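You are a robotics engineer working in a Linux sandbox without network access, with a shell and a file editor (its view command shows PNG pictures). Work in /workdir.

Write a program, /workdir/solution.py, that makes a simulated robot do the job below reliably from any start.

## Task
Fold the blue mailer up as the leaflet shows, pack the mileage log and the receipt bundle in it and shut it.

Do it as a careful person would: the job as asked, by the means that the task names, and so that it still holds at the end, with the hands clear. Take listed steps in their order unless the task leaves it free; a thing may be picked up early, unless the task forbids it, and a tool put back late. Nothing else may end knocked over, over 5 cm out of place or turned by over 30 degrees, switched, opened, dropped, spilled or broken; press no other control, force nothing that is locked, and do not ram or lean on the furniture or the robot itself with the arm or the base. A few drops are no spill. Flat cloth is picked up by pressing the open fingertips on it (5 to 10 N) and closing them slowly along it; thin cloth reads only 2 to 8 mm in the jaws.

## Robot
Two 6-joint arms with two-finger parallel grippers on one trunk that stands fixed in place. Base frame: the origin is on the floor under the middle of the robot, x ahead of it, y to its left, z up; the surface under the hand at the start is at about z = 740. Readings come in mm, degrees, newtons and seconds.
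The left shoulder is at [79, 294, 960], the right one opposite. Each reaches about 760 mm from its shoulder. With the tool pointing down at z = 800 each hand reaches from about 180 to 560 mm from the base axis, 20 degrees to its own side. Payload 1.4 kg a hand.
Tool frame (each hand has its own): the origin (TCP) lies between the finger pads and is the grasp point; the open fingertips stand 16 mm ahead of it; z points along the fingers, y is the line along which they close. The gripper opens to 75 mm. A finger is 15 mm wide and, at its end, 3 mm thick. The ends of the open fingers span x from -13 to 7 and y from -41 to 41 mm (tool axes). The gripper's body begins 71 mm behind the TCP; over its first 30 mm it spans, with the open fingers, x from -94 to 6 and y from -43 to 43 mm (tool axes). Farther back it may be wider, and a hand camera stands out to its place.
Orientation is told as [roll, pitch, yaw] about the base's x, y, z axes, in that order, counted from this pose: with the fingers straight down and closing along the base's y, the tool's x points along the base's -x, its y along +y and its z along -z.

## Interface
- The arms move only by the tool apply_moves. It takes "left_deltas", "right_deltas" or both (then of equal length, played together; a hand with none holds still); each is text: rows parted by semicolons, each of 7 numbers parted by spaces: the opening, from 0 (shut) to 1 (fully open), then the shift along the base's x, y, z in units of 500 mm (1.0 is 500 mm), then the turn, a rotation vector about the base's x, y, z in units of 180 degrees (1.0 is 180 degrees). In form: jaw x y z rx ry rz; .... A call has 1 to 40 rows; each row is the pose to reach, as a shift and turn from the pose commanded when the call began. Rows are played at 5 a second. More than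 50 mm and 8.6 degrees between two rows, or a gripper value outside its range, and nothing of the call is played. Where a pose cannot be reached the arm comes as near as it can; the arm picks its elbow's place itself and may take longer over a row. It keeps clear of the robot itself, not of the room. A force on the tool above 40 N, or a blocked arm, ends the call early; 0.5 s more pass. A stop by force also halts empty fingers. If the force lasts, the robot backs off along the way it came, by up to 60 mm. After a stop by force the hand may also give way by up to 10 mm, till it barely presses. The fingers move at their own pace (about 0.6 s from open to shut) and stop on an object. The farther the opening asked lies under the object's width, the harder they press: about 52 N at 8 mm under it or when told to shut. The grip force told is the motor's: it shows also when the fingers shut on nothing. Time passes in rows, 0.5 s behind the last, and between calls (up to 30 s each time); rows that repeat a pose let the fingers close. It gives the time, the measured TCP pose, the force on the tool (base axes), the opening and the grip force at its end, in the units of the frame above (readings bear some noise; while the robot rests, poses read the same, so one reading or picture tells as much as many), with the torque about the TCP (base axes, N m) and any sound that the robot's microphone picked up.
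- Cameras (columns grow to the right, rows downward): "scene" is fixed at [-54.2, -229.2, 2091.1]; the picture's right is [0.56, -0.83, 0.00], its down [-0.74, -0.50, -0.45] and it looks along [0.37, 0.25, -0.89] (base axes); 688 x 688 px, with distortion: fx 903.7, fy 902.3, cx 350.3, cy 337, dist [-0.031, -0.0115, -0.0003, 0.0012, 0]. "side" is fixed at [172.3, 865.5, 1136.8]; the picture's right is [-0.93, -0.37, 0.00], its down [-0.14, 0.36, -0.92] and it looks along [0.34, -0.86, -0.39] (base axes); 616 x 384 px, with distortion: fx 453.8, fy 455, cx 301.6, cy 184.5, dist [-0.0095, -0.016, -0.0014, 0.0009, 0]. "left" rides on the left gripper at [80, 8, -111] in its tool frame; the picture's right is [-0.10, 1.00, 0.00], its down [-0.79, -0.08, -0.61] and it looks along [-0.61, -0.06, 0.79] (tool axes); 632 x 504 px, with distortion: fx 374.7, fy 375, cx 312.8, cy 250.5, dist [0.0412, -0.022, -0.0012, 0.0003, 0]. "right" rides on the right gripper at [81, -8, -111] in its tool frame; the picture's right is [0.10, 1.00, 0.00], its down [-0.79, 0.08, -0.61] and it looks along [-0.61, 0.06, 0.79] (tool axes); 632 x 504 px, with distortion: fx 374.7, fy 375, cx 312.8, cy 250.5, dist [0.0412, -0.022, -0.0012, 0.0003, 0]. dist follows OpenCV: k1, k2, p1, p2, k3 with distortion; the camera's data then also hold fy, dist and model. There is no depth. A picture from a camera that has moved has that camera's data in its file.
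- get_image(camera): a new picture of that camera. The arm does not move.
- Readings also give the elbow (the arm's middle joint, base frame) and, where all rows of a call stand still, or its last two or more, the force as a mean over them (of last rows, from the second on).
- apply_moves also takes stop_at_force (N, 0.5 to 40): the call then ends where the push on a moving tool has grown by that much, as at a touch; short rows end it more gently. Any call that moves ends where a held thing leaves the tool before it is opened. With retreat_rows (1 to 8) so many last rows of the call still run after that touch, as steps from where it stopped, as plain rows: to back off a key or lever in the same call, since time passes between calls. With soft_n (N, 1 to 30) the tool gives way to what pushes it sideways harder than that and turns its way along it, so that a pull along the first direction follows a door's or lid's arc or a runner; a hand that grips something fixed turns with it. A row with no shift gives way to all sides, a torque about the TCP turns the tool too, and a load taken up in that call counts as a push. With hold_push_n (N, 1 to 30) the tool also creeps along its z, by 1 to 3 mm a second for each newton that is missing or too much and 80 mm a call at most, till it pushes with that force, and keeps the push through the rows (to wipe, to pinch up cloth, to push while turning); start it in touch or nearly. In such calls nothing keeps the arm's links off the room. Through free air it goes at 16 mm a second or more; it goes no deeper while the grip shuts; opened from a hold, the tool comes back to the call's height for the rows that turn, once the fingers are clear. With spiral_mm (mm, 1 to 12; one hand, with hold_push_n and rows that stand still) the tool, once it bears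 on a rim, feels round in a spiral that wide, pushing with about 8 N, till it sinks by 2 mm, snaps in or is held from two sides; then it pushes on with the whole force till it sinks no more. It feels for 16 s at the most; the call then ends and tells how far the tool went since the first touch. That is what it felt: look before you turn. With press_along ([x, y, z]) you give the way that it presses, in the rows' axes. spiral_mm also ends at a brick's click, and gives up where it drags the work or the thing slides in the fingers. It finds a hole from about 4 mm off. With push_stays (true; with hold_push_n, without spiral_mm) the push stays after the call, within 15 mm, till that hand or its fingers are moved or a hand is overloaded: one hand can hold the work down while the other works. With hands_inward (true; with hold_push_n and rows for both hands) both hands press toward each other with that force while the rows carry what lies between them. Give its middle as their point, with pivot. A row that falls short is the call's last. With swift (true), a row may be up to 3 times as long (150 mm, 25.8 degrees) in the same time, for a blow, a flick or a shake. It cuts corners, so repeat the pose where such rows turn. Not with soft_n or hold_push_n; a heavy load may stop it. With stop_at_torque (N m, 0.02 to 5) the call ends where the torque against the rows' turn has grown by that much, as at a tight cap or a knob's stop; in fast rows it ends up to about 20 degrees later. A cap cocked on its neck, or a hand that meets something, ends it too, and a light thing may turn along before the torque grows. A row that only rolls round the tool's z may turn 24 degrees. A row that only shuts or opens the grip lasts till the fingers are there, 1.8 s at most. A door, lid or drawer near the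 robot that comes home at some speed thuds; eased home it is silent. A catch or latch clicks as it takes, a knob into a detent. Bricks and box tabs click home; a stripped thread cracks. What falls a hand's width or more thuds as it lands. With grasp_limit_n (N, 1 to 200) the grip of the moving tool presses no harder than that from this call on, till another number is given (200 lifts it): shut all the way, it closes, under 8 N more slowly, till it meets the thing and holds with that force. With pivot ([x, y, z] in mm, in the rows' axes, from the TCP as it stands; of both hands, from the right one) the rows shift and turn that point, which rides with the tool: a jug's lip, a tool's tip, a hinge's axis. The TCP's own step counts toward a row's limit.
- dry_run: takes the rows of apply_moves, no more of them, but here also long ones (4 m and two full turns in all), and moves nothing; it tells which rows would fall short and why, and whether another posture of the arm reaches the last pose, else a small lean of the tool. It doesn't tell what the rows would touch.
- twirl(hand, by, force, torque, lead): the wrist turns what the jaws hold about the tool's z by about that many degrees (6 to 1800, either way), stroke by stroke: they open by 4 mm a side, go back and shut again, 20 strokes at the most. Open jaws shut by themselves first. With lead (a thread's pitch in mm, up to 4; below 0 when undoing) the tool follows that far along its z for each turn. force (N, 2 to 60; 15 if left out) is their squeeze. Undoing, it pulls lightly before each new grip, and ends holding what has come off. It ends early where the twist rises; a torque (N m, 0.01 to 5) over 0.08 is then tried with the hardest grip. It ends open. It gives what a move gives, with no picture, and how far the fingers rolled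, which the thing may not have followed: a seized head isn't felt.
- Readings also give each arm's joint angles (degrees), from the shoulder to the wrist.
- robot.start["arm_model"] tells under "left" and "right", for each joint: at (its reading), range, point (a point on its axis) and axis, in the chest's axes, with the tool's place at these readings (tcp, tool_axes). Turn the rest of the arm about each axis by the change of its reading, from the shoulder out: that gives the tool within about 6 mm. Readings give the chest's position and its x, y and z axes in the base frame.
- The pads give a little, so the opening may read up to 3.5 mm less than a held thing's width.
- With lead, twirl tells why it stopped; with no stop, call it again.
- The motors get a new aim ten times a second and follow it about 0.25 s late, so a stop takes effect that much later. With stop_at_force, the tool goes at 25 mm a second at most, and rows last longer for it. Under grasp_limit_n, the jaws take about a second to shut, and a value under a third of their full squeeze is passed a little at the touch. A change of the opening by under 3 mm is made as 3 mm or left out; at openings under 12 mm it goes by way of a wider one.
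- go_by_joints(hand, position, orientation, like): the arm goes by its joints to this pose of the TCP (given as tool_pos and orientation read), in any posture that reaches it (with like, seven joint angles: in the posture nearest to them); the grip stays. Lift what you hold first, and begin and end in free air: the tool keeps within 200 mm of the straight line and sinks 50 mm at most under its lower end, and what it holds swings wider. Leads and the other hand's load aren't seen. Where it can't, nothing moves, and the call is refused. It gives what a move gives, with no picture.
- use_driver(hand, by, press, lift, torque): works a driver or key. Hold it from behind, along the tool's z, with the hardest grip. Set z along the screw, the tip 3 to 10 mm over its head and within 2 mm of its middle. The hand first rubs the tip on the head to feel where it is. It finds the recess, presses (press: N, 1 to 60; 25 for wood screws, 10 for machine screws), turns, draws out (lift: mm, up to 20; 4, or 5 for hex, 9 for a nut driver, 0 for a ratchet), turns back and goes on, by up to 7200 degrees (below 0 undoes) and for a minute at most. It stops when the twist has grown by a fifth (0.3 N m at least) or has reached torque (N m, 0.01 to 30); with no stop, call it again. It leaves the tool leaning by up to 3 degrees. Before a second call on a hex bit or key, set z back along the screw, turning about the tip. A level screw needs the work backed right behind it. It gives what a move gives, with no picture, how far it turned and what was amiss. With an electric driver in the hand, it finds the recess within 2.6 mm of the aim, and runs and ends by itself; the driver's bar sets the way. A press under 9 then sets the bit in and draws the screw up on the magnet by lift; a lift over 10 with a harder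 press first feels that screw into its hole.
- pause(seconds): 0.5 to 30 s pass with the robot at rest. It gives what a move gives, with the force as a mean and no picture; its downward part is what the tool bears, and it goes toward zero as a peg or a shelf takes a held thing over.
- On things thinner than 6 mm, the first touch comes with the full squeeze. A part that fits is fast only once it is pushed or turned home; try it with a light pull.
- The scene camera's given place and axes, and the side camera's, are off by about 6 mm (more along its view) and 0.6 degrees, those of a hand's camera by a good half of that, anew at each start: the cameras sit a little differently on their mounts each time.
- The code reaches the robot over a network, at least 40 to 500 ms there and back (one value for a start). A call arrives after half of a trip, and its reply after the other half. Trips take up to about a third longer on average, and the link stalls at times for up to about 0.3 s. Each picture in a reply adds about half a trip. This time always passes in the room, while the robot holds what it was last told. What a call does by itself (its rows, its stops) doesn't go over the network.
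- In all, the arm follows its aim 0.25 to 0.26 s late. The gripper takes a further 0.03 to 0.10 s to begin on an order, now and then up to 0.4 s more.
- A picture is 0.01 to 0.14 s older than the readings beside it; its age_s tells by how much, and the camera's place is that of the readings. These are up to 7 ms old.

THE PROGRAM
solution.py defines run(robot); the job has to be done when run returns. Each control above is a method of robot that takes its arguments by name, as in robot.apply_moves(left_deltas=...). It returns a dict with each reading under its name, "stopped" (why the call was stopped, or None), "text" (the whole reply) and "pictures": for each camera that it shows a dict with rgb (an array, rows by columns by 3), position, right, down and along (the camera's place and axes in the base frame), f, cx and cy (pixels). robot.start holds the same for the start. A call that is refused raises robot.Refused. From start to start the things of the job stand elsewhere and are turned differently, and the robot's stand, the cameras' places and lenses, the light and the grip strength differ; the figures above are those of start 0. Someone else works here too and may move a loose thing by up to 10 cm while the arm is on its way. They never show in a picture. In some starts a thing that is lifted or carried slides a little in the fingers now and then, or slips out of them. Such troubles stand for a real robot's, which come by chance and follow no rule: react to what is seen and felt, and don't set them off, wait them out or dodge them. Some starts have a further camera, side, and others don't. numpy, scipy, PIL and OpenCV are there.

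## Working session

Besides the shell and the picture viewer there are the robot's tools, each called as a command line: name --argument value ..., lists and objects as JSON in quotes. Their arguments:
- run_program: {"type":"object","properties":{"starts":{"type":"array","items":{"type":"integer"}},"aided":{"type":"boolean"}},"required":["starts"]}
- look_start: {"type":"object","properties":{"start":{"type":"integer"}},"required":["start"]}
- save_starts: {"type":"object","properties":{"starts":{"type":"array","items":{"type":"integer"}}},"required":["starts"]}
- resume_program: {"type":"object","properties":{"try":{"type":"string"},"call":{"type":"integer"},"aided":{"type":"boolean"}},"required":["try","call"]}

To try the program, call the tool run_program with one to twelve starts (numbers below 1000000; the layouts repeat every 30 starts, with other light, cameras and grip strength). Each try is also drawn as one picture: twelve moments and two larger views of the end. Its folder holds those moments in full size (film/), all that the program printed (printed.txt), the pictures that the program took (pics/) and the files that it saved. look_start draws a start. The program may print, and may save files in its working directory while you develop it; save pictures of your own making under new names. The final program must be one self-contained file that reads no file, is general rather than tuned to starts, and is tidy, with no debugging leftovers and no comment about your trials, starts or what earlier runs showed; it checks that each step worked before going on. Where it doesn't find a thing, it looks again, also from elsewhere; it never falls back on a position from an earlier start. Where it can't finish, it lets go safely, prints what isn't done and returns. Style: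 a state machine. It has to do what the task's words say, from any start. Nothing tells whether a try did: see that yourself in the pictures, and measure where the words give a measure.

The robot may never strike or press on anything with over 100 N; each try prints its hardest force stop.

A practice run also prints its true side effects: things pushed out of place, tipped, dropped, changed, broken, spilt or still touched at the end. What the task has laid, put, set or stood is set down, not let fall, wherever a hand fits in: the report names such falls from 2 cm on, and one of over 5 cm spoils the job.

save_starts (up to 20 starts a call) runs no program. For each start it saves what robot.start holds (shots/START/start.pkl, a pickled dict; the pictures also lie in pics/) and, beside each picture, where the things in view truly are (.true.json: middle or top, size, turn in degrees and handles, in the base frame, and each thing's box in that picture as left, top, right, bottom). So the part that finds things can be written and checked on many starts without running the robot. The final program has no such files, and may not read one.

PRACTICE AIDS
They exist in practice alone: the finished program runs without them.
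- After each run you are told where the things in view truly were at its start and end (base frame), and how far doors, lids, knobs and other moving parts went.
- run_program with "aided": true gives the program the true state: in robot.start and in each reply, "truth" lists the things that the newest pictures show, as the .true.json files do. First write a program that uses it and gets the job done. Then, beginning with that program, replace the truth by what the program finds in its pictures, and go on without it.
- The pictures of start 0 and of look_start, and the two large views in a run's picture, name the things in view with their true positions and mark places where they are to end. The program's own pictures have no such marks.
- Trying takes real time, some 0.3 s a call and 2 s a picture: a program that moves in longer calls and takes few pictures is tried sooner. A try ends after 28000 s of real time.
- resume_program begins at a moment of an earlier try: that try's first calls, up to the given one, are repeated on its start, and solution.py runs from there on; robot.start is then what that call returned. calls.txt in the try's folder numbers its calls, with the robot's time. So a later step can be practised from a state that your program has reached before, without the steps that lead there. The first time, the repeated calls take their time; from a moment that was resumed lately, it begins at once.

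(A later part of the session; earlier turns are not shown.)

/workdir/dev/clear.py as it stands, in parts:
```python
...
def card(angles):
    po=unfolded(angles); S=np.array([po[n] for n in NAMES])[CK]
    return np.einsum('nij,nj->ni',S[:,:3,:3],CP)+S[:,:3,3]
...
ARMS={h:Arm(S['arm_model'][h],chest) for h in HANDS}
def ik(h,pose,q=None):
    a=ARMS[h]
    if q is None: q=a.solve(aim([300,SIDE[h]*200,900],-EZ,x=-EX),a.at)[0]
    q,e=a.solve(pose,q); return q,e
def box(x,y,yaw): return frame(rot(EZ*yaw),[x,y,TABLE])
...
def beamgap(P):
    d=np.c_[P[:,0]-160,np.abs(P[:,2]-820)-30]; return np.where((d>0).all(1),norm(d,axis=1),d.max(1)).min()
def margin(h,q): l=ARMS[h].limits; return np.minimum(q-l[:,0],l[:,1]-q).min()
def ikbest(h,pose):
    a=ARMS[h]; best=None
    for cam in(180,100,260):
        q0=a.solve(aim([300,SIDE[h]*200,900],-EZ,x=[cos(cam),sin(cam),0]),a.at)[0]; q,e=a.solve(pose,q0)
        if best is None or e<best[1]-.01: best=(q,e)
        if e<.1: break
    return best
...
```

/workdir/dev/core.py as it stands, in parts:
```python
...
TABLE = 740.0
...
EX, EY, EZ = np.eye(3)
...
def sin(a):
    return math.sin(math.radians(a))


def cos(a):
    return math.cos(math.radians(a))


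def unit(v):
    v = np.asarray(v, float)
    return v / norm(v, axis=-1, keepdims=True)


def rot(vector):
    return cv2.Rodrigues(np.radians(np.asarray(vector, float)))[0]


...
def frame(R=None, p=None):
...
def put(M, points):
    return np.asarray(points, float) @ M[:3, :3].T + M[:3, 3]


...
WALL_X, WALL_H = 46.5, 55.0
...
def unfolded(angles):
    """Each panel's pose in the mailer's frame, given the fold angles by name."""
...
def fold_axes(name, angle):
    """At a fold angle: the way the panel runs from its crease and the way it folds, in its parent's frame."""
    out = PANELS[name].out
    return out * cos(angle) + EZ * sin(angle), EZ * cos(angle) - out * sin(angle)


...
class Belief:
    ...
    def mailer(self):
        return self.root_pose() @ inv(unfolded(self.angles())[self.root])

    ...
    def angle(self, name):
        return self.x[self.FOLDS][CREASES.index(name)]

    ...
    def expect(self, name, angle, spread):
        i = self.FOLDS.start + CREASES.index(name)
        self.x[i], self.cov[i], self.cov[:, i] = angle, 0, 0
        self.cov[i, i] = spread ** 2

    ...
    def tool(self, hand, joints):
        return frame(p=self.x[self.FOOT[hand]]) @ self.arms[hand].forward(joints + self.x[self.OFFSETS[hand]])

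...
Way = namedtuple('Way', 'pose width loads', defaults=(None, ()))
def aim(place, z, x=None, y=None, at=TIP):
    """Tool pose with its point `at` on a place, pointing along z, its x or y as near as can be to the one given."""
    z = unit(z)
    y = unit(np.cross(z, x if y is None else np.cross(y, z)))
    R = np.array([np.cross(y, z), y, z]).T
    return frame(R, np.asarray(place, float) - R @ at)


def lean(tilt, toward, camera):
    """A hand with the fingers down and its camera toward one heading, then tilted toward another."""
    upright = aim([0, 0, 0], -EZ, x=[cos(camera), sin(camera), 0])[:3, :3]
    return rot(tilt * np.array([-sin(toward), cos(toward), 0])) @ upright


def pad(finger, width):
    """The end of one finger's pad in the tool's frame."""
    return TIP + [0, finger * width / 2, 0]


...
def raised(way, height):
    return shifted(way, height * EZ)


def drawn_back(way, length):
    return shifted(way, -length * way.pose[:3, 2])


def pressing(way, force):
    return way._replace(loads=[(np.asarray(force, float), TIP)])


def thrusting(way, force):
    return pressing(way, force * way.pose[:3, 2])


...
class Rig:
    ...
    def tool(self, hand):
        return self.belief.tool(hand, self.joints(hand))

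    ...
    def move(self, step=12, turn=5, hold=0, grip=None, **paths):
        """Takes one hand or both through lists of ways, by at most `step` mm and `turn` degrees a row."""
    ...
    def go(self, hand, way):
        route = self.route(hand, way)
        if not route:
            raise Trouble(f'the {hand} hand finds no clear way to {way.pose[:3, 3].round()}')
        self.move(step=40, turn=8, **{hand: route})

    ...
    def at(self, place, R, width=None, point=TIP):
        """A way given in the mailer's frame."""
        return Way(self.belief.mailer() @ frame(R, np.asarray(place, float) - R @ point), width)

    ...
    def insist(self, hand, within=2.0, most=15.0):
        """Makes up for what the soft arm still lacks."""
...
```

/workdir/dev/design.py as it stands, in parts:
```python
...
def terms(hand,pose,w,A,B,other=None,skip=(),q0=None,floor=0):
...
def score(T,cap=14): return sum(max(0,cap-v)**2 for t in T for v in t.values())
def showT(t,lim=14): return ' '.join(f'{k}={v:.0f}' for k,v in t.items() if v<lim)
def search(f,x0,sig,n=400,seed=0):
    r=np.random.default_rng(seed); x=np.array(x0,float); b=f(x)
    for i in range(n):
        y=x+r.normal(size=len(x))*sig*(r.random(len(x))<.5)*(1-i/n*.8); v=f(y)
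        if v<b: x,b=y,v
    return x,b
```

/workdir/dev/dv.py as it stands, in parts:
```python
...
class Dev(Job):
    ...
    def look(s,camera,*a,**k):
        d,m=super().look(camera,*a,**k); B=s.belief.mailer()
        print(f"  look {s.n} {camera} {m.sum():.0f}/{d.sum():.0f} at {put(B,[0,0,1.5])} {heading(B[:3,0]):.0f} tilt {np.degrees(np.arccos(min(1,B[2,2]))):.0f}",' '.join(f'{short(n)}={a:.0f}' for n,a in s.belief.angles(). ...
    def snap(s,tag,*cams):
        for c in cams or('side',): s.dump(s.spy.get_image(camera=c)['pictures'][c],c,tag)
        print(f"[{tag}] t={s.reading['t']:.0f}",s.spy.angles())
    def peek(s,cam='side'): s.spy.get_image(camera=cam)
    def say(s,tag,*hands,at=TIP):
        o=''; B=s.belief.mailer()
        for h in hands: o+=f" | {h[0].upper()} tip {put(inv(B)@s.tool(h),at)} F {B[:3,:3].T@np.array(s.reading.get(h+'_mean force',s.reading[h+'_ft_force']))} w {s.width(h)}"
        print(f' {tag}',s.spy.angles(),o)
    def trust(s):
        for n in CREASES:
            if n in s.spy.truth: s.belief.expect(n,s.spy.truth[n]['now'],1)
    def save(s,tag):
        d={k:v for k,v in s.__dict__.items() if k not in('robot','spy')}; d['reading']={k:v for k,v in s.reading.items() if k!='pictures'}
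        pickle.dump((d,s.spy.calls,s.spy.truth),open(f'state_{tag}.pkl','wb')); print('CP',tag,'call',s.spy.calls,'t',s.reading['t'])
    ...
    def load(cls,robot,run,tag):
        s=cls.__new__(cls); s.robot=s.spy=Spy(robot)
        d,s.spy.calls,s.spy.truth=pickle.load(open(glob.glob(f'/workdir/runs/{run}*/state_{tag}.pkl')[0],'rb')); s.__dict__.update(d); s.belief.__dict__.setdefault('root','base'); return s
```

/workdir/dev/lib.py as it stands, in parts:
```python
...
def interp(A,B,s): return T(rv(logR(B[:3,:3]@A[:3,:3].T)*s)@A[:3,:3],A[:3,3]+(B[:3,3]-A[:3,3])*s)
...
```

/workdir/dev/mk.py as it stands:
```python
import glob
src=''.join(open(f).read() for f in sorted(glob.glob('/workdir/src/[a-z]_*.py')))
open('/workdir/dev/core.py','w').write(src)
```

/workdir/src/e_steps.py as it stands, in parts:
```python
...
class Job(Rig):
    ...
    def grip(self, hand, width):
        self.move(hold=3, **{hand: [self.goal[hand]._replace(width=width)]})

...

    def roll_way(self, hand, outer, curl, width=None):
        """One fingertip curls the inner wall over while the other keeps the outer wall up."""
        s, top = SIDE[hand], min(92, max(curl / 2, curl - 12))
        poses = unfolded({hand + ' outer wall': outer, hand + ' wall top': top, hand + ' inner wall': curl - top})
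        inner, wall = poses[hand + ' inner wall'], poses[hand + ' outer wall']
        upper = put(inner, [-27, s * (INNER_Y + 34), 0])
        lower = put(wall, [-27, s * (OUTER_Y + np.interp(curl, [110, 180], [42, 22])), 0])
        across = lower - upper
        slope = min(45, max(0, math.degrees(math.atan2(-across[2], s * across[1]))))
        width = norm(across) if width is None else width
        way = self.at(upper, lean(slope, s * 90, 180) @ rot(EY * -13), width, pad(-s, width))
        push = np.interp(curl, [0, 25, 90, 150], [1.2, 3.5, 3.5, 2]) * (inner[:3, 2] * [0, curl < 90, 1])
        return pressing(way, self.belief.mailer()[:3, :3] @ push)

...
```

```bash
cd /workdir; cat > dev/exp.py <<'E'
from dv import *
def run(robot):
    g=Dev.load(robot,'061','pressed'); b=g.belief; h='left'
    def st(t): g.peek(); g.say(t,'left','right')
    g.trust(); g.look('left'); g.snap('before','side')
    s=1
    for x,y,f in((-20,78,16),(-20,76,16),(-20,80,16),(-5,78,16)):
        top = g.at([x, s * y, 58], lean(13, 180, 180 + s * 15), 0)
        g.move(left=[raised(top,12)],hold=1); g.insist(h,1); st(f'over {x} {y}')
        g.move(step=6, hold=2, left=[top, thrusting(top, 8)]); st('8')
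        g.move(step=6, hold=2, left=[thrusting(top, f)]); st(f'{f}'); g.snap('press')
        g.move(left=[top, raised(top, 12)]); st('up')
        if g.spy.truth['left wall top']['now']>85 or g.spy.truth['left outer wall']['now']<80: break
    g.save('end')
E
cd dev; python3 mk.py; python3 fake.py 27 2>&1 | tail -5 | cut -c1-200
```

```text
8 t=306  L [-5. 78. 58.] q[ 11  17 128  21  94  25]: tf=-2b low=3f lwt=1f liw=-1f  R [-40.8 -41.   26. ] q[ 53  47  95  21  75 -28]: fw=-7f gap 27
16 t=308  L [-5. 78. 58.] q[ 11  18 128  20  95  25]: tf=-2b low=3f lwt=1f liw=-1f  R [-40.8 -41.   26. ] q[ 53  47  95  21  75 -28]: fw=-7f gap 29
press t=308  L [-5. 78. 58.] q[ 11  18 128  20  95  25]: tf=-2b low=3f lwt=1f liw=-1f  R [-40.8 -41.   26. ] q[ 53  47  95  21  75 -28]: fw=-7f gap 29
up t=309  L [-5. 78. 70.] q[ 11  14 126  25  93  25]: tf=-1b  R [-40.8 -41.   26. ] q[ 53  47  95  21  75 -28]: fw=-7f gap 26
cpu 0.1
```

resume_program --try "061_start27" --call 117 --aided true

```text
start 27: the program ran to its end; ended at 313 s after 40 calls; force stops 0; side effects: records box front is still touched; picture: runs/062_start27/film.png
truly, at the start (base frame, mm): blue mailer middle [377.0, 93.0, 741.0], turned -98.0 degrees; mileage log middle [536.0, -284.0, 752.0], turned -127.0 degrees; blue mailer inside top [381.0, 93.0, 743.0], turned -98.0 degrees; receipt bundle middle [461.0, -219.0, 752.0], turned -136.0 degrees; blue mailer front wall middle [304.0, 103.0, 741.0], turned to 0.0 degrees (shut 90.0, open 0.0); blue mailer right front ear middle [292.0, 4.0, 741.0], turned to -0.0 degrees (shut 90.0, open 0.0); blue mailer right outer wall middle [362.0, -17.0, 741.0], turned to -0.0 degrees (shut 90.0, open 0.0); blue mailer left front ear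 middle [319.0, 202.0, 741.0], turned to -0.0 degrees (shut 90.0, open 0.0); blue mailer back wall middle [451.0, 83.0, 741.0], turned to -0.0 degrees (shut 90.0, open 0.0); blue mailer left outer wall middle [392.0, 203.0, 741.0], turned to -0.0 degrees (shut 90.0, open 0.0); blue mailer right wall top middle [358.0, -47.0, 741.0], turned to -0.0 degrees (shut 90.0, open 0.0); blue mailer right back ear middle [436.0, -15.0, 741.0], turned to 0.0 degrees (shut 90.0, open 0.0); blue mailer left wall top middle [396.0, 234.0, 741.0], turned to -0.0 degrees (shut 90.0, open 0.0); blue mailer right inner wall middle [354.0, -77.0, 741.0], turned to -0.0 degrees (shut 90.0, open 0.0); blue mailer left back ear middle [462.0, 183.0, 741.0], turned to 0.0 degrees (shut 90.0, open 0.0); blue mailer left inner wall middle [400.0, 264.0, 741.0], turned to -0.0 degrees (shut 90.0, open 0.0)
truly, at the end (base frame, mm): blue mailer middle [370.0, 151.0, 741.0], turned -92.0 degrees; mileage log middle [536.0, -284.0, 752.0], turned -127.0 degrees; blue mailer inside top [374.0, 151.0, 743.0], turned -92.0 degrees; receipt bundle middle [461.0, -219.0, 752.0], turned -136.0 degrees; blue mailer left wall top middle [373.0, 231.0, 798.0], turned to 70.5 degrees (shut 90.0, open 0.0); blue mailer right front ear middle [319.0, 53.0, 767.0], turned to -0.0 degrees (shut 90.0, open 0.0); blue mailer left inner wall middle [373.0, 226.0, 772.0], turned to 104.7 degrees (shut 90.0, open 0.0); blue mailer front wall middle [323.0, 153.0, 769.0], turned to 89.5 degrees (shut 90.0, open 0.0); blue mailer left outer wall middle [373.0, 234.0, 769.0], turned to 89.5 degrees (shut 90.0, open 0.0); blue mailer left front ear middle [346.0, 232.0, 768.0], turned to 89.4 degrees (shut 90.0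, open 0.0); blue mailer left back ear middle [404.0, 230.0, 770.0], turned to 89.3 degrees (shut 90.0, open 0.0); blue mailer left lid wing middle [434.0, 240.0, 840.0], turned to 0.8 degrees (shut 90.0, open 0.0); blue mailer right outer wall middle [365.0, 40.0, 742.0], turned to 0.9 degrees (shut 90.0, open 0.0); blue mailer right wall top middle [364.0, 9.0, 742.0], turned to 1.0 degrees (shut 90.0, open 0.0); blue mailer lid middle [430.0, 148.0, 840.0], turned to 1.1 degrees (shut 90.0, open 0.0); blue mailer back wall middle [420.0, 149.0, 769.0], turned to 81.4 degrees (shut 90.0, open 0.0)
truly, parts that move: blue mailer front wall turns from 90 (shut) to 0 (open) degrees: 0 at the start, -0.9 to 134 on the way, 89.5 at the end; blue mailer right front ear turns from 90 (shut) to 0 (open) degrees: -0 at the start, -0 to -0 on the way, -0 at the end; blue mailer right outer wall turns from 90 (shut) to 0 (open) degrees: -0 at the start, -0.2 to 1.1 on the way, 0.9 at the end; blue mailer left front ear turns from 90 (shut) to 0 (open) degrees: -0 at the start, -1.4 to 152.7 on the way, 89.4 at the end; blue mailer back wall turns from 90 (shut) to 0 (open) degrees: -0 at the start, -0.3 to 148.5 on the way, 81.4 at the end; blue mailer left outer wall turns from 90 (shut) to 0 (open) degrees: -0 at the start, -6 to 90.2 on the way, 89.5 at the end; blue mailer right wall top turns from 90 (shut) to 0 (open) degrees: -0 at the start, -0 to 1.1 on the way, 1 at the end; blue mailer right back ear turns from 90 (shut) to 0 (open) degrees: 0 at the start, -16.3 to 0 on the way, -15.2 at the end
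```

```bash
cd /workdir; W=230 ./lg | sed 's/box \[[^]]*\]//; s/lfe=.. lbe=..//; s/rbe=-1.//'; python3 dev/sheet.py -c side,left -n 3 -w 500
```

```text
/workdir/runs/062_start27
  look 27 left 26/27 at [361.2 152.9 741.5] -1 tilt 0 fw=89 bw=82 l=3  low=90 lwt=70 liw=108  | TRUE  -2 tilt 0 fw=89 bw=82 lfe=89 lbe=89 low=90 lwt=70 liw=108 rbe=-15 rwt=1
[before] t=283  -2 tilt 0 fw=89 bw=82  low=90 lwt=70 liw=108  rwt=1
 over -20 78  -2 tilt 0 fw=89 bw=82  low=90 lwt=70 liw=108  rwt=1  | L tip [-20.3  78.5  69.3] F [-0.3 -0.  -0.6] w 0.0 | R tip [-47.  -47.8  21. ] F [-1.4 -1.1  7.5] w 2.2
 8  -2 tilt 0 fw=89 bw=82  low=90 lwt=70 liw=107  rwt=1  | L tip [-19.4  78.8  60.2] F [-2.4  0.3  9.2] w 0.0 | R tip [-46.9 -47.8  21. ] F [-0.7  0.4  6.5] w 2.2
 16  -2 tilt 0 fw=89 bw=82  low=90 lwt=71 liw=107  rwt=1  | L tip [-19.7  78.3  59.5] F [-2.4  0.7 16.2] w 0.0 | R tip [-46.9 -47.8  20.9] F [-0.5  0.5  6. ] w 2.2
[press] t=288  -2 tilt 0 fw=89 bw=82  low=90 lwt=71 liw=107  rwt=1
 up  -2 tilt 0 fw=89 bw=82  low=90 lwt=70 liw=107  rwt=1  | L tip [-21.1  77.5  67.8] F [-0.6  0.5 -1.8] w 0.0 | R tip [-46.9 -47.8  21. ] F [-2.1 -1.3  8.6] w 2.2
 over -20 76  -2 tilt 0 fw=89 bw=82  low=90 lwt=70 liw=107  rwt=1  | L tip [-20.3  76.2  69.5] F [ 0.8 -0.2 -0.7] w 0.0 | R tip [-46.9 -47.8  21. ] F [-1.6 -1.1  8.9] w 2.2
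 8  -2 tilt 0 fw=89 bw=82  low=90 lwt=71 liw=106  rwt=1  | L tip [-18.4  75.5  58.9] F [-1.7 -0.4  7.4] w 0.0 | R tip [-46.9 -47.8  20.9] F [-1.1  0.6  6.7] w 2.2
 16  -2 tilt 0 fw=89 bw=82  low=90 lwt=71 liw=106  rwt=1  | L tip [-17.7  74.2  57.1] F [-3.1 -0.7 12.2] w 0.0 | R tip [-46.8 -47.8  20.9] F [-0.6  0.5  6.7] w 2.2
[press] t=296  -2 tilt 0 fw=89 bw=82  low=90 lwt=71 liw=106  rwt=1
 up  -2 tilt 0 fw=89 bw=82  low=90 lwt=70 liw=106  rwt=1  | L tip [-21.1  74.7  67.2] F [-0.3 -0.3 -0.9] w 0.0 | R tip [-46.9 -47.9  20.8] F [-1.8 -0.8  7.1] w 2.2
 over -20 80  -2 tilt 0 fw=89 bw=82  low=90 lwt=70 liw=106  rwt=1  | L tip [-20.1  80.6  69.9] F [-0.1  0.4  0.3] w 0.0 | R tip [-46.9 -47.9  20.8] F [-1.5  0.1  7.2] w 2.2
 8  -2 tilt 0 fw=89 bw=82  low=90 lwt=71 liw=105  rwt=1  | L tip [-19.4  80.5  60.1] F [-2.1  0.4  9.5] w 0.0 | R tip [-46.8 -47.8  20.8] F [-0.3  0.4  6.5] w 2.2
 16  -2 tilt 0 fw=89 bw=82  low=90 lwt=71 liw=105  rwt=1  | L tip [-19.3  81.   59.2] F [-3.   0.1 16.3] w 0.0 | R tip [-46.7 -47.8  20.8] F [-0.2  0.7  6.4] w 2.2
[press] t=304  -2 tilt 0 fw=89 bw=82  low=90 lwt=71 liw=105  rwt=1
 up  -2 tilt 0 fw=90 bw=82  low=90 lwt=70 liw=106  rwt=1  | L tip [-21.5  79.8  68.2] F [ 0.2  0.  -1.1] w 0.0 | R tip [-46.8 -47.8  20.8] F [-2.1 -2.   8.3] w 2.2
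 over -5 78  -2 tilt 0 fw=90 bw=82 l=1  low=90 lwt=70 liw=106 rwt=1  | L tip [-4.8 77.9 70.4] F [-2.9  0.3  1.2] w 0.0 | R tip [-46.8 -47.8  20.8] F [-0.8 -0.7  7.8] w 2.2
 8  -2 tilt 0 fw=90 bw=81 l=1  low=90 lwt=71 liw=105 rwt=1  | L tip [-5.2 77.1 60.2] F [-1.4  0.5  9.3] w 0.0 | R tip [-46.7 -47.8  20.8] F [-0.5  0.3  6.3] w 2.2
 16  -2 tilt 0 fw=90 bw=81 l=1  low=90 lwt=71 liw=104 rwt=1  | L tip [-4.8 78.1 59.3] F [-3.7  0.1 15.3] w 0.0 | R tip [-46.7 -47.8  20.8] F [-0.4  1.2  5.6] w 2.2
[press] t=311  -2 tilt 0 fw=90 bw=81 l=1  low=90 lwt=71 liw=104 rwt=1
 up  -2 tilt 0 fw=90 bw=81 l=1  low=90 lwt=70 liw=105 rwt=1  | L tip [-6.9 77.4 66.5] F [ 0.3  0.7 -1.6] w 0.0 | R tip [-46.8 -47.8  20.8] F [-1.6 -1.3  7.9] w 2.2
/workdir/runs/062_start27
```

```bash
cd /workdir/dev; cat > o3.py <<'E'
from design import *
import sys
bx,by=map(float,sys.argv[1:3]); B=box(bx,by,0); hand='right'
A0={'front wall':90,'left front ear':90,'left back ear':90,'left outer wall':90,'left wall top':70,'left inner wall':110,'right back ear':-15}
other=(at([-27,79.9,25],lean(13,180,180)),9)
def pose_for(x,a,gap=0,w=40):
    A=dict(A0,**{'back wall':a}); lid=unfolded(A)['lid']
    tilt,yaw,X,Y=x
    # in the lid's flat frame: x up along the lid, z toward the front
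    z=unit([-cos(tilt),sin(tilt),sin(yaw)]); R=aim([0,0,0],z,y=EZ)[:3,:3]
    if R[1,0]>0 or R[0,0]>0: R=aim([0,0,0],z,y=-EZ)[:3,:3]
    f=-np.sign(R[2,1])
    return lid@frame(R,np.array([X,Y,-gap])-R@pad(f,w)),A
def ev(x,pr=False):
    T=[]; q=None
    for a,gap,back in((70,12,60),(70,12,0),(80,0,0),(95,0,0)):
        p,A=pose_for(x,a,gap); p=frame(p=-back*p[:3,2])@p
        t,q=terms(hand,p,40,A,B,other,skip=('lid','right lid wing','back wall','right back ear') if gap==0 else(),q0=q)
        t['over']=(x[3]+80)*1.5; t['low']=(140-x[2])*.8
        T.append(t)
        if pr: print('  ',a,showT(t),q.round())
    return score(T)
def f(y): return ev([y[0],3,y[1],y[2]])
x,b=search(f,[58,115,-68],[4,5,3],200); print(x.round(),round(b)); ev([x[0],3,x[1],x[2]],True)
E
python3 o3.py 360 160; python3 o3.py 345 190
```

```text
[ 61. 124. -71.] 45
   70 over=13 low=13 [ 25.  49.  79.  31.  28. -43.]
   70 l3=11 tf4=14 rlw13=12 tray=12 over=13 low=13 [ 31.  53.  80.  16.  31. -31.]
   80 tf4=13 rlw13=11 over=13 low=13 [ 34.  43.  97.   1.  37. -32.]
   95 tf4=13 rlw13=11 over=13 low=13 [ 38.  36. 113. -16.  46. -37.]
[ 61. 124. -71.] 45
   70 over=13 low=13 [ 29.  48.  82.  22.  30. -35.]
   70 l3=11 tf4=14 rlw13=12 tray=12 over=13 low=13 [ 35.  53.  81.  10.  33. -25.]
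   80 tf4=13 rlw13=11 over=13 low=13 [ 38.  44.  97.  -3.  40. -27.]
   95 tf4=13 rlw13=11 over=13 low=13 [ 43.  37. 112. -19.  50. -33.]
```

```bash
cd /workdir; python3 - <<'E'
p='src/e_steps.py'; s=open(p).read()
s=s.replace("""    def roll_way(self""","""    def behind_lid(self, angle, gap=0):
        \"\"\"The right hand's open fingers astride the lid's edge, the rear one pushing the back wall to an angle.\"\"\"
        R = aim([0, 0, 0], [-cos(61), sin(61), sin(3)], y=-EZ)[:3, :3]
        lid = self.belief.mailer() @ unfolded({'back wall': angle})['lid']
        return Way(lid @ frame(R, [124, -71, -gap] - R @ pad(1, 40)), 40)

    def roll_way(self""")
open(p,'w').write(s)
E
cat > dev/exp.py <<'E'
from dv import *
def run(robot):
    g=Dev.load(robot,'061','shut'); b=g.belief; h='left'; g.trust()
    for n,a in (('back wall',82),('left outer wall',90),('left wall top',69),('left inner wall',111),('left back ear',90),('left front ear',90)): b.expect(n,a,1)
    def st(t): g.peek(); g.say(t,'left','right')
    vise=g.goal['right']; hold=Way(g.tool(h),3)
    g.move(left=[thrusting(hold,6)],right=[vise._replace(loads=())],hold=1)
    g.grip('right',24); g.move(right=[drawn_back(g.goal['right'],70)]); st('R off')
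    X=b.mailer()[:3,0]; print(g.behind_lid(82).pose[:3,:3].round(2))
    g.go('right',drawn_back(g.behind_lid(82,12),60)); g.move(right=[g.behind_lid(82,12),g.behind_lid(82)],hold=1); st('by')
    for a,f in((88,2),(92,3),(94,4)):
        g.move(right=[pressing(g.behind_lid(a),-f*X)],hold=2); st(f'{a}')
    g.snap('pushed'); g.save('pushed')
    for f,w in((17,3),(25,3),(31,3),(31,6),(25,9)):
        g.move(step=5,hold=3,left=[thrusting(hold,f)._replace(width=w)]); st(f'thrust {f} {w}')
    g.move(left=[hold._replace(width=9)],hold=1); st('eased'); g.snap('end')
E
cd dev; python3 mk.py; python3 fake.py 27 2>&1 | tail -20 | cut -c1-220
```

```text
R off t=276  L [-27.   79.9  22. ] q[ 14  19 134  11  94  13]: lfe=-0f low=-3f lwt=-2f liw=-3f  R [-42.7 -77.   86. ] q[ 51  32  98  25  72 -31]:  gap 57
[[ 0.1  1.  -0.1]
 [ 0.5  0.   0.9]
 [ 0.9 -0.2 -0.5]]
Traceback (most recent call last):
  File "/workdir/dev/fake.py", line 47, in <module>
    import exp; exp.FAKE=True; t=time.time(); exp.run(Fake()); print('cpu',round(time.time()-t,1))
                                              ~~~~~~~^^^^^^^^
  File "/workdir/dev/exp.py", line 10, in run
    g.go('right',drawn_back(g.behind_lid(82,12),60)); g.move(right=[g.behind_lid(82,12),g.behind_lid(82)],hold=1); st('by')
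    ~~~~^^^^^^^^^^^^^^^^^^^^^^^^^^^^^^^^^^^^^^^^^^^^
  File "/workdir/dev/core.py", line 790, in go
    raise Trouble(f'the {hand} hand finds no clear way to {way.pose[:3, 3].round()}')
core.Trouble: the right hand finds no clear way to [418.  14. 855.]
```

```bash
cd /workdir; sed -i 's/sin(3)\], y=-EZ)/sin(3)], y=EZ)/; s/R @ pad(1, 40)/R @ pad(-1, 40)/' src/e_steps.py; cd dev; python3 mk.py; python3 fake.py 27 2>&1 | tail -20 | cut -c1-220
```

```text
R off t=276  L [-27.   79.9  22. ] q[ 14  19 134  11  94  13]: lfe=-0f low=-3f lwt=-2f liw=-3f  R [-42.7 -77.   86. ] q[ 51  32  98  25  72 -31]:  gap 57
[[-0.1 -1.  -0.1]
 [-0.5 -0.   0.9]
 [-0.9  0.2 -0.5]]
by t=282  L [-27.   79.9  22. ] q[ 14  19 134  11  94  13]: lfe=-0f low=-3f lwt=-2f liw=-3f  R [ 39.1 -71.9  81.3] q[ 32  42  98   0  37 -31]: l=-1f rlw=-0f gap 104
88 t=284  L [-27.   79.9  22. ] q[ 14  19 134  11  94  13]: lfe=-0f low=-3f lwt=-2f liw=-3f  R [ 30.8 -71.9  80.1] q[ 35  39 105  -5  39 -32]: l=3f rlw=-11f gap 102
92 t=286  L [-27.   79.9  22. ] q[ 14  19 134  11  94  13]: lfe=-0f low=-3f lwt=-2f liw=-3f  R [ 25.3 -71.9  78.8] q[ 36  38 110  -9  41 -33]: rlw=-4f gap 102
94 t=287  L [-27.   79.9  22. ] q[ 14  19 134  11  94  13]: lfe=-0f low=-3f lwt=-2f liw=-3f  R [ 22.6 -71.9  78. ] q[ 37  37 112 -10  41 -34]: rlw=-1f gap 100
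pushed t=287  L [-27.   79.9  22. ] q[ 14  19 134  11  94  13]: lfe=-0f low=-3f lwt=-2f liw=-3f  R [ 22.6 -71.9  78. ] q[ 37  37 112 -10  41 -34]: rlw=-1f gap 100
thrust 17 3 t=289  L [-27.   79.9  22. ] q[ 14  21 135   9  95  13]: lfe=-0f low=-3f lwt=-2f liw=-3f  R [ 22.6 -71.9  78. ] q[ 37  37 112 -10  41 -34]: rlw=-1f gap 100
thrust 25 3 t=291  L [-27.   79.9  22. ] q[ 14  22 136   8  95  13]: lfe=-0f low=-3f lwt=-2f liw=-3f  R [ 22.6 -71.9  78. ] q[ 37  37 112 -10  41 -34]: rlw=-1f gap 101
thrust 31 3 t=293  L [-27.   79.9  22. ] q[ 14  23 136   7  95  13]: lfe=-0f low=-3f lwt=-2f liw=-3f  R [ 22.6 -71.9  78. ] q[ 37  37 112 -10  41 -34]: rlw=-1f gap 102
thrust 31 6 t=294  L [-27.   79.9  22. ] q[ 14  23 136   7  95  13]: lfe=1f low=-2f lwt=-0f liw=-2f  R [ 22.6 -71.9  78. ] q[ 37  37 112 -10  41 -34]: rlw=-1f gap 102
thrust 25 9 t=296  L [-27.   79.9  22. ] q[ 14  22 136   8  95  13]: lfe=3f low=-0f lwt=1f liw=-0f  R [ 22.6 -71.9  78. ] q[ 37  37 112 -10  41 -34]: rlw=-1f gap 101
eased t=297  L [-27.   79.9  22. ] q[ 14  18 134  12  94  13]: lfe=3f low=-0f lwt=1f liw=-0f  R [ 22.6 -71.9  78. ] q[ 37  37 112 -10  41 -34]: rlw=-1f gap 100
end t=297  L [-27.   79.9  22. ] q[ 14  18 134  12  94  13]: lfe=3f low=-0f lwt=1f liw=-0f  R [ 22.6 -71.9  78. ] q[ 37  37 112 -10  41 -34]: rlw=-1f gap 100
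cpu 0.2
```

resume_program --try "061_start27" --call 108 --aided true

```text
start 27: the program ran to its end; ended at 299 s after 28 calls; force stops 0; side effects: records box right dust is still touched; records box left side is still touched; records box left inner is still touched; records box lid is still touched; picture: runs/063_start27/film.png
truly, at the start (base frame, mm): blue mailer middle [377.0, 93.0, 741.0], turned -98.0 degrees; mileage log middle [536.0, -284.0, 752.0], turned -127.0 degrees; blue mailer inside top [381.0, 93.0, 743.0], turned -98.0 degrees; receipt bundle middle [461.0, -219.0, 752.0], turned -136.0 degrees; blue mailer front wall middle [304.0, 103.0, 741.0], turned to 0.0 degrees (shut 90.0, open 0.0); blue mailer right front ear middle [292.0, 4.0, 741.0], turned to -0.0 degrees (shut 90.0, open 0.0); blue mailer right outer wall middle [362.0, -17.0, 741.0], turned to -0.0 degrees (shut 90.0, open 0.0); blue mailer left front ear middle [319.0, 202.0, 741.0], turned to -0.0 degrees (shut 90.0, open 0.0); blue mailer back wall middle [451.0, 83.0, 741.0], turned to -0.0 degrees (shut 90.0, open 0.0); blue mailer left outer wall middle [392.0, 203.0, 741.0], turned to -0.0 degrees (shut 90.0, open 0.0); blue mailer right wall top middle [358.0, -47.0, 741.0], turned to -0.0 degrees (shut 90.0, open 0.0); blue mailer right back ear middle [436.0, -15.0, 741.0], turned to 0.0 degrees (shut 90.0, open 0.0); blue mailer left wall top middle [396.0, 234.0, 741.0], turned to -0.0 degrees (shut 90.0, open 0.0); blue mailer right inner wall middle [354.0, -77.0, 741.0], turned to -0.0 degrees (shut 90.0, open 0.0); blue mailer left back ear middle [462.0, 183.0, 741.0], turned to 0.0 degrees (shut 90.0, open 0.0); blue mailer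 left inner wall middle [400.0, 264.0, 741.0], turned to -0.0 degrees (shut 90.0, open 0.0)
truly, at the end (base frame, mm): blue mailer middle [356.0, 154.0, 744.0], turned -94.0 degrees; mileage log middle [536.0, -284.0, 752.0], turned -127.0 degrees; blue mailer inside top [360.0, 154.0, 746.0], turned -94.0 degrees; receipt bundle middle [461.0, -219.0, 752.0], turned -136.0 degrees; blue mailer left front ear middle [330.0, 236.0, 776.0], turned to 89.5 degrees (shut 90.0, open 0.0); blue mailer right lid wing middle [404.0, 57.0, 841.0], turned to 3.4 degrees (shut 90.0, open 0.0); blue mailer left outer wall middle [363.0, 237.0, 773.0], turned to 90.0 degrees (shut 90.0, open 0.0); blue mailer left inner wall middle [363.0, 230.0, 776.0], turned to 112.0 degrees (shut 90.0, open 0.0); blue mailer left wall top middle [364.0, 233.0, 801.0], turned to 68.1 degrees (shut 90.0, open 0.0); blue mailer left back ear middle [391.0, 231.0, 771.0], turned to 89.5 degrees (shut 90.0, open 0.0); blue mailer right back ear middle [404.0, 51.0, 767.0], turned to -15.2 degrees (shut 90.0, open 0.0); blue mailer front wall middle [305.0, 157.0, 772.0], turned to 77.6 degrees (shut 90.0, open 0.0); blue mailer lid middle [412.0, 149.0, 842.0], turned to 1.3 degrees (shut 90.0, open 0.0); blue mailer right outer wall middle [348.0, 43.0, 743.0], turned to 0.7 degrees (shut 90.0, open 0.0); blue mailer back wall middle [405.0, 150.0, 770.0], turned to 85.9 degrees (shut 90.0, open 0.0); blue mailer right wall top middle [346.0, 12.0, 743.0], turned to 1.0 degrees (shut 90.0, open 0.0)
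truly, parts that move: blue mailer front wall turns from 90 (shut) to 0 (open) degrees: 0 at the start, -0.9 to 134 on the way, 77.6 at the end; blue mailer right front ear turns from 90 (shut) to 0 (open) degrees: -0 at the start, -0 to -0 on the way, -0 at the end; blue mailer right outer wall turns from 90 (shut) to 0 (open) degrees: -0 at the start, -0.2 to 1.1 on the way, 0.7 at the end; blue mailer left front ear turns from 90 (shut) to 0 (open) degrees: -0 at the start, -1.4 to 152.7 on the way, 89.5 at the end; blue mailer back wall turns from 90 (shut) to 0 (open) degrees: -0 at the start, -0.3 to 148.5 on the way, 85.9 at the end; blue mailer left outer wall turns from 90 (shut) to 0 (open) degrees: -0 at the start, -6 to 90.2 on the way, 90 at the end; blue mailer right wall top turns from 90 (shut) to 0 (open) degrees: -0 at the start, -0 to 1.1 on the way, 1 at the end; blue mailer right back ear turns from 90 (shut) to 0 (open) degrees: 0 at the start, -16.3 to 0 on the way, -15.2 at the end
```

```bash
cd /workdir; W=230 ./lg | sed 's/lfe=.. lbe=..//; s/rbe=-1.//'; grep CP runs/063*/log.txt; python3 dev/sheet.py -c side,left -n 3 -w 500
```

```text
/workdir/runs/063_start27
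 R off box [370.0, 151.0, 741.0] -2 tilt 0 fw=89 bw=83  low=90 lwt=69 liw=111  rwt=1  | L tip [-23.8  78.5  24.1] F [-2.4  0.3  6.4] w 8.6 | R tip [-41.2 -75.1  83.7] F [ 1.4  2.2 -1. ] w 24.3
[[-0.1 -1.  -0.1]
 [-0.5 -0.   0.9]
 [-0.9  0.2 -0.5]]
 by box [370.0, 151.0, 741.0] -2 tilt 0 fw=89 bw=83 l=1  low=90 lwt=69 liw=111   | L tip [-23.6  78.2  24.4] F [ 0.6 -1.1  4.6] w 8.6 | R tip [ 38.3 -72.4  77.5] F [ 3.7 -0.1 -0.3] w 40.2
 88 box [370.0, 151.0, 741.0] -3 tilt 0 fw=89 bw=86 l=1  low=90 lwt=69 liw=111   | L tip [-23.7  78.6  24.2] F [-1.8  0.8  5.8] w 8.6 | R tip [ 28.3 -72.7  75.7] F [ 3.7  0.7 -1.1] w 40.2
 92 box [367.0, 151.0, 742.0] -4 tilt 0 fw=88 bw=86  low=90 lwt=69 liw=111   | L tip [-23.7  79.1  24.1] F [-2.2  0.5  5.8] w 8.6 | R tip [ 23.3 -74.7  74.2] F [ 5.1  1.6 -1.3] w 40.5
 94 box [366.0, 151.0, 741.0] -5 tilt 0 fw=87 bw=86  low=90 lwt=69 liw=111  rlw=2  | L tip [-23.8  79.6  24.1] F [-2.9  1.6  5.9] w 8.6 | R tip [ 21.1 -75.1  73.6] F [ 6.4  0.1 -0.6] w 40.5
[pushed] t=287 box [366.0, 151.0, 741.0] -5 tilt 0 fw=87 bw=86  low=90 lwt=69 liw=111  rlw=2
 thrust 17 3 box [366.0, 151.0, 742.0] -5 tilt 0 fw=86 bw=86  low=90 lwt=69 liw=111  rlw=2  | L tip [-23.7  79.7  23.3] F [-2.7  0.6 15.7] w 8.6 | R tip [ 21.  -75.2  73.6] F [ 4.6 -0.5  0.2] w 40.5
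 thrust 25 3 box [366.0, 151.0, 742.0] -5 tilt 0 fw=86 bw=86  low=90 lwt=69 liw=111  rlw=2  | L tip [-24.   80.   22.7] F [-4.6  1.2 21.9] w 8.6 | R tip [ 20.9 -75.2  73.5] F [ 5.1 -0.9 -0.2] w 40.5
 thrust 31 3 box [366.0, 151.0, 742.0] -5 tilt 0 fw=85 bw=86  low=90 lwt=69 liw=111  rlw=2  | L tip [-23.9  80.3  22.2] F [-5.7  0.5 26.3] w 8.6 | R tip [ 20.7 -75.2  73.5] F [ 4.4 -0.7 -0. ] w 40.5
 thrust 31 6 box [366.0, 151.0, 742.0] -5 tilt 0 fw=85 bw=86  low=90 lwt=69 liw=111  rlw=2  | L tip [-23.9  80.3  22.2] F [-6.3  1.1 25.9] w 8.6 | R tip [ 20.7 -75.2  73.5] F [ 5.  -0.9  0.1] w 40.5
 thrust 25 9 box [362.0, 153.0, 741.0] -8 tilt 0 fw=78 bw=86  low=90 lwt=68 liw=112  rlw=2 rwt=1  | L tip [-25.6  82.6  13.5] F [-2.7  0.7 10.8] w 9.7 | R tip [ 15.4 -72.9  73.5] F [ 4.8  1.  -0.6] w 40.5
   >> 297.9 ['stopped in row 4 (left hand): the held thing left the tool; the commanded pose is now the measured one']
 eased box [356.0, 154.0, 744.0] -4 tilt 2 fw=78 bw=86 l=1  low=90 lwt=68 liw=112  rlw=3 rwt=1  | L tip [-35.4  81.6  19.8] F [-1.3 -0.2 -1.3] w 8.4 | R tip [ 18.2 -72.4  74.5] F [ 1.4  0.4 -0.3] w 40.2
[end] t=299 box [356.0, 154.0, 744.0] -4 tilt 2 fw=78 bw=86 l=1  low=90 lwt=68 liw=112  rlw=3 rwt=1
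CP pushed call 122 t 286.6
/workdir/runs/063_start27
```

```bash
cd /workdir; for r in 050 051 052; do W=200 ./lg $r | sed 's/box \[[^]]*\]//; s/tilt 0//; s/rbe=-1.//; s/| R tip.*//' | tail -22; done
```

```text
/workdir/runs/050_start27
 hard  -1  fw=89 bw=64 lfe=90 lbe=90 low=90 lwt=69 liw=111 rbe=-6  | L tip [-4.4 75.6 32.9] F [-4.1  2.5 13.7] w 8.9
   miss [ -1.6  -0.7 -10.4] 23.6
 open  -1  fw=89 bw=64 lfe=89 lbe=88 low=88 lwt=72 liw=87 rbe=-6  | L tip [-6.4 74.7 23.3] F [-0.8 -0.   1.3] w 34.8
   miss [ 0.4  0.2 -0.8] 0.0
[off] t=288  -1  fw=89 bw=64 lfe=85 lbe=72 low=52 lwt=52 liw=58 rbe=-6
[free] t=290  -1 tilt 1 fw=69 bw=65 lfe=76 lbe=72 low=52 lwt=52 liw=58 rbe=-6
/workdir/runs/051_start27
 wait  -1  fw=89 bw=64 lfe=90 lbe=90 low=90 lwt=69 liw=111 rbe=-6  | L tip [-4.4 75.7 32.9] F [-3.   2.  12.1] w 8.9
   miss [ -1.6  -0.8 -10.4] 23.5
 soft  -1  fw=89 bw=64 lfe=90 lbe=90 low=90 lwt=69 liw=111 rbe=-6  | L tip [-4.4 75.7 32.9] F [-3.1  2.1 12.2] w 8.9
   miss [ -1.6  -0.8 -10.4] 23.5
 down  -1  fw=89 bw=64 lfe=90 lbe=90 low=90 lwt=70 liw=110 rbe=-6  | L tip [-4.3 75.9 32. ] F [-6.5  2.2 22. ] w 8.9
   miss [ -1.7  -1.  -19.5] 23.7
 open  -1  fw=89 bw=64 lfe=89 lbe=89 low=90 lwt=72 liw=107 rbe=-6  | L tip [-8.4 77.  16.4] F [-1.4  0.6  4.6] w 15.9
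   miss [ 2.4 -2.1 -3.9] 0.1
 open  -1  fw=89 bw=64 lfe=89 lbe=89 low=90 lwt=73 liw=106 rbe=-6  | L tip [-8.4 76.9 16.4] F [-0.3  0.6  1.4] w 34.8
   miss [ 2.4 -2.  -3.9] 0.0
/workdir/runs/052_start27
 over  -1  fw=89 bw=64 lfe=89 lbe=89 low=90 lwt=74 liw=105 rbe=-6  | L tip [-6.4 76.8 72. ] F [-0.9  0.1 -0.3] w 0.0
   miss [ 0.4  1.2 -0. ] 42.1
 on  -1  fw=89 bw=64 lfe=89 lbe=89 low=90 lwt=78 liw=102 rbe=-6  | L tip [-5.5 76.9 61.5] F [-1.7 -0.5  2. ] w 0.0
   miss [-0.5  1.1 -3.5] 41.8
   >> 302.7 ['heard: click']
 8  -1  fw=90 bw=64 lfe=89 lbe=89 low=90 lwt=82 liw=97 rbe=-6  | L tip [-6.2 76.9 59.9] F [ 0.6 -0.4  8.7] w 0.0
   miss [ 0.2  1.1 -1.9] 41.4
 16  -1  fw=90 bw=64 lfe=89 lbe=89 low=90 lwt=92 liw=87 rbe=-6  | L tip [-7.6 76.6 57.4] F [ 0.9  0.  15.4] w 0.0
   miss [1.6 1.4 0.6] 41.7
 24  -1  fw=90 bw=64 lfe=89 lbe=89 low=90 lwt=92 liw=87 rbe=-6  | L tip [-11.5  76.6  55.6] F [ 0.9  0.2 21.4] w 0.0
   miss [5.5 1.4 2.4] 42.3
[off] t=309  -1  fw=90 bw=64 lfe=89 lbe=89 low=90 lwt=92 liw=87 rbe=-6
[free] t=311  -1  fw=90 bw=64 lfe=89 lbe=89 low=90 lwt=92 liw=87 rbe=-6
[free] t=313  -1  fw=90 lfe=89 lbe=89 low=90 lwt=92 liw=87 rbe=-6
```

```bash
cd /workdir/dev; cat > o4.py <<'E'
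from design import *
import sys
Rg=aim([-26,0,1.5],EX,x=-EY)
def jaws(a,b0,cam,Y=20):
    along,inward=fold_axes('back wall',a); r=np.interp(a,[90,130],[45,36]); beta=np.interp(a,[0,110],[b0,12])
    up=np.array([WALL_X,Y,1.5])+r*along-1.5*inward; low=-np.interp(a,[0,90,120],[25,4,0]); w=(up[2]-low)/cos(beta)
    R=aim([0,0,0],[-cos(beta),0,sin(beta)],x=cam*EY)[:3,:3]; f=np.sign(R[2,1])
    return frame(R,up-R@pad(f,w)),w
def boxp(x,a):
    s=min(1,a/155); p=x[:6]+s*(x[6:12]-x[:6])
    return frame(rot(EZ*p[0])@rot(EY*p[2])@rot(EX*p[1]),p[3:6])
def ev(x,cam,pr=False):
    T=[]; ql=qr=None
    for a,back in((0,50),(0,0),(45,0),(90,0),(125,0),(155,0)):
        B=boxp(x,a); P,w=jaws(a,x[12],cam); P=frame(p=-back*P[:3,2])@P; A={'back wall':a}
        if ql is None: ql=ikbest('left',B@P)[0]; qr=ikbest('right',B@Rg)[0]
        t,ql=terms('left',P,w,A,B,None,skip=('base','back wall','lid'),q0=ql)
        t['lim']=(t['lim']+6)/2-4
        qr,e=ik('right',B@Rg,qr); t['limR']=margin('right',qr)-4-5*e
        C=put(B,card(A)); t['cbeam']=beamgap(C)-20; V=C[C[:,1]>-40]; t['cleaf']=((480+.65*(V[:,2]-TABLE)-V[:,0]).min(initial=99))*.84-10
        t['roll']=(75-abs(x[1]))*.6
        T.append(t)
        if pr: print('  ',a,round(w),showT(t),ql.round(),qr.round())
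    return score(T)+.002*((x[:6]-x[6:12])**2).sum()
cam=float(sys.argv[1])
x,b=search(lambda x:ev(x,cam),[82,60,0,380,65,1065,82,50,0,380,65,1065,45],np.array([6,8,6,15,15,15]*2+[3]),500); print(x.round(),round(b)); ev(x,cam,True)
E
python3 o4.py 1 > /tmp/a & python3 o4.py -1; wait; cat /tmp/a; python3 -c "
from clear import *
print(ARMS['left'].limits)"
```

```text
[  82.   52.  -12.  395.   25. 1153.   90.   70.   11.  395.   25. 1145.   49.] 33
   0 38 roll=14 [  4. -32. 155. -63.  38. -11.] [ 23.  -3. 132. -62.  33. -19.]
   0 38 roll=14 [ 14. -26. 147. -56.  48. -19.] [ 23.  -3. 132. -62.  33. -19.]
   45 56 roll=14 [ 12. -19. 136. -50.  37. -13.] [ 22.  -4. 124. -41.  28. -22.]
   90 53 roll=14 [ 12.  -9. 128. -51.  27.  -6.] [ 21.  -4. 114. -17.  25. -30.]
   125 34 roll=14 [ 13.  -5. 127. -60.  25.   3.] [ 22.  -1. 104.   4.  24. -38.]
   155 18 lbe6=11 low8=9 roll=14 [ 15.  -4. 131. -68.  30.   9.] [ 22.   2.  93.  21.  24. -45.]
[  74.   85.  -12.  378.  131. 1006.   88.   90.  -10.  366.  143. 1095.   38.] 3814
   0 32 lim=-3 limR=-1 roll=-6 [-28.  19. 115.  87.   9.  38.] [ 41.  25. 135. -85.  58.   3.]
   0 32 lim=2 limR=-1 roll=-6 [-18.   2. 137.   9.   8. 112.] [ 41.  25. 135. -85.  58.   3.]
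   45 53 lim=3 limR=7 roll=-6 [-15.   8. 118.  46.   9.  89.] [ 40.  21. 132. -77.  53.   5.]
   90 53 lim=4 limR=14 roll=-6 [-10.  14. 106.  67.  10.  77.] [ 39.  18. 127. -70.  48.   8.]
   125 34 lim=4 roll=-6 [ -8.  11. 106.  69.  10.  81.] [ 38.  16. 123. -65.  44.  10.]
   155 18 lim=4 roll=-6 [ -7.   0. 115.  50.  10. 103.] [ 38.  15. 120. -60.  41.  11.]
[[-148.  173.]
 [ -88.  118.]
 [   2.  175.]
 [ -88.   88.]
 [   2.  178.]
 [-118.  118.]]
```

```bash
cd /workdir/dev; sed -i 's/^cam=float/if __name__!="__main__": raise SystemExit\ncam=float/' o4.py; cat > o5.py <<'E'
exec(open('o4.py').read().split('if __name__')[0])
for p in ([85,55,0,385,40,1100],[82,55,0,385,40,1065],[80,50,-5,390,30,1080],[78,45,-8,390,30,1060]):
    print(p); print(ev(np.array(p*2+[45.]),1,True))
E
python3 o5.py; cd ..; python3 - <<'E'
import json,glob
for n in range(30):
    d=json.load(open(glob.glob(f'shots/{n}/pics/*scene.json')[0])); print(n,[round(v) for v in d['position']],end='; ')
E
```

```text
[85, 55, 0, 385, 40, 1100]
   0 35 lim=-838 roll=12 [-31.  87. 175. -88.   2. 118.] [ 26.  -4. 128. -34.  31. -35.]
   0 35 lim=-939 roll=12 [-27.  90. 175. -88.   2. 118.] [ 26.  -4. 128. -34.  31. -35.]
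   45 55 lim=-827 roll=12 [ -9.  62. 175. -88.   2. 118.] [ 26.  -4. 128. -34.  31. -35.]
   90 53 lim=-483 roll=12 [  7.  23. 130. -88.  19. 118.] [ 26.  -4. 128. -34.  31. -35.]
   125 34 lim=-473 roll=12 [  9.  21. 127. -84.  16. 118.] [ 26.  -4. 128. -34.  31. -35.]
   155 18 lim=-449 roll=12 [ 11.  20. 130. -83.  17. 118.] [ 26.  -4. 128. -34.  31. -35.]
3041036.8342313725
[82, 55, 0, 385, 40, 1065]
   0 35 lim=-781 roll=12 [-29.  86. 175. -88.   2. 118.] [ 27.  -2. 135. -42.  35. -35.]
   0 35 lim=-883 roll=12 [-25.  89. 175. -88.   2. 118.] [ 27.  -2. 135. -42.  35. -35.]
   45 55 lim=-779 roll=12 [ -8.  63. 175. -88.   2. 118.] [ 27.  -2. 135. -42.  35. -35.]
   90 53 lim=-445 roll=12 [  7.  34. 129. -88.  13. 118.] [ 27.  -2. 135. -42.  35. -35.]
   125 34 lim=-453 roll=12 [  9.  31. 126. -88.  12. 118.] [ 27.  -2. 135. -42.  35. -35.]
   155 18 lim=-439 roll=12 [ 11.  30. 128. -88.  13. 118.] [ 27.  -2. 135. -42.  35. -35.]
2699824.1154006952
[80, 50, -5, 390, 30, 1080]
   0 35 lim=-813 [-23.  79. 175. -88.   2. 118.] [ 26.  -2. 139. -55.  36. -33.]
   0 35 lim=-921 [-18.  82. 175. -88.   2. 118.] [ 26.  -2. 139. -55.  36. -33.]
   45 55 lim=-793 [ -2.  55. 175. -88.   2. 118.] [ 26.  -2. 139. -55.  36. -33.]
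   90 53 lim=-449 [  8.  26. 124. -88.  14. 118.] [ 26.  -2. 139. -55.  36. -33.]
   125 34 lim=-331 [ 11.  21. 123. -69.  10. 118.] [ 26.  -2. 139. -55.  36. -33.]
   155 18 lim=-314 [ 12.  21. 125. -69.  12. 118.] [ 26.  -2. 139. -55.  36. -33.]
2651199.2007423183
[78, 45, -8, 390, 30, 1060]
   0 35 lim=-802 limR=13 [-20.  76. 175. -88.   2. 118.] [ 27.   3. 145. -71.  40. -35.]
   0 35 lim=-907 limR=13 [-15.  79. 175. -88.   2. 118.] [ 27.   3. 145. -71.  40. -35.]
   45 55 lim=-744 limR=13 [ -1.  51. 173. -88.   2. 118.] [ 27.   3. 145. -71.  40. -35.]
   90 53 lim=-393 limR=13 [  8.  28. 122. -87.  10. 118.] [ 27.   3. 145. -71.  40. -35.]
   125 34 lim=-182 limR=13 [ 11.  21. 122. -56.   7. 118.] [ 27.   3. 145. -71.  40. -35.]
   155 18 lim=-178 limR=13 [ 12.  20. 124. -57.   9. 118.] [ 27.   3. 145. -71.  40. -35.]
2330536.10337041
0 [-54, -229, 2091]; 1 [162, -212, 1719]; 2 [607, 292, 2077]; 3 [29, 712, 1880]; 4 [109, 12, 1802]; 5 [131, -1, 1743]; 6 [467, 296, 2097]; 7 [375, 330, 2157]; 8 [1310, -722, 1642]; 9 [397, 110, 2170]; 10 [232, -173, 1841]; 11 [263, 303, 1770]; 12 [816, -201, 1840]; 13 [489, 247, 1711]; 14 [31, -49, 1731]; 15 [117, -16, 1708]; 16 [606, -401, 2182]; 17 [313, 306, 1795]; 18 [173, -276, 1884]; 19 [94, -94, 1799]; 20 [208, -287, 1776]; 21 [110, 33, 1815]; 22 [174, -243, 1820]; 23 [145, -36, 1749]; 24 [199, 24, 1757]; 25 [222, -338, 1754]; 26 [454, 150, 2076]; 27 [531, 152, 1795]; 28 [38, -373, 2121]; 29 [470, 152, 1796]; 
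```

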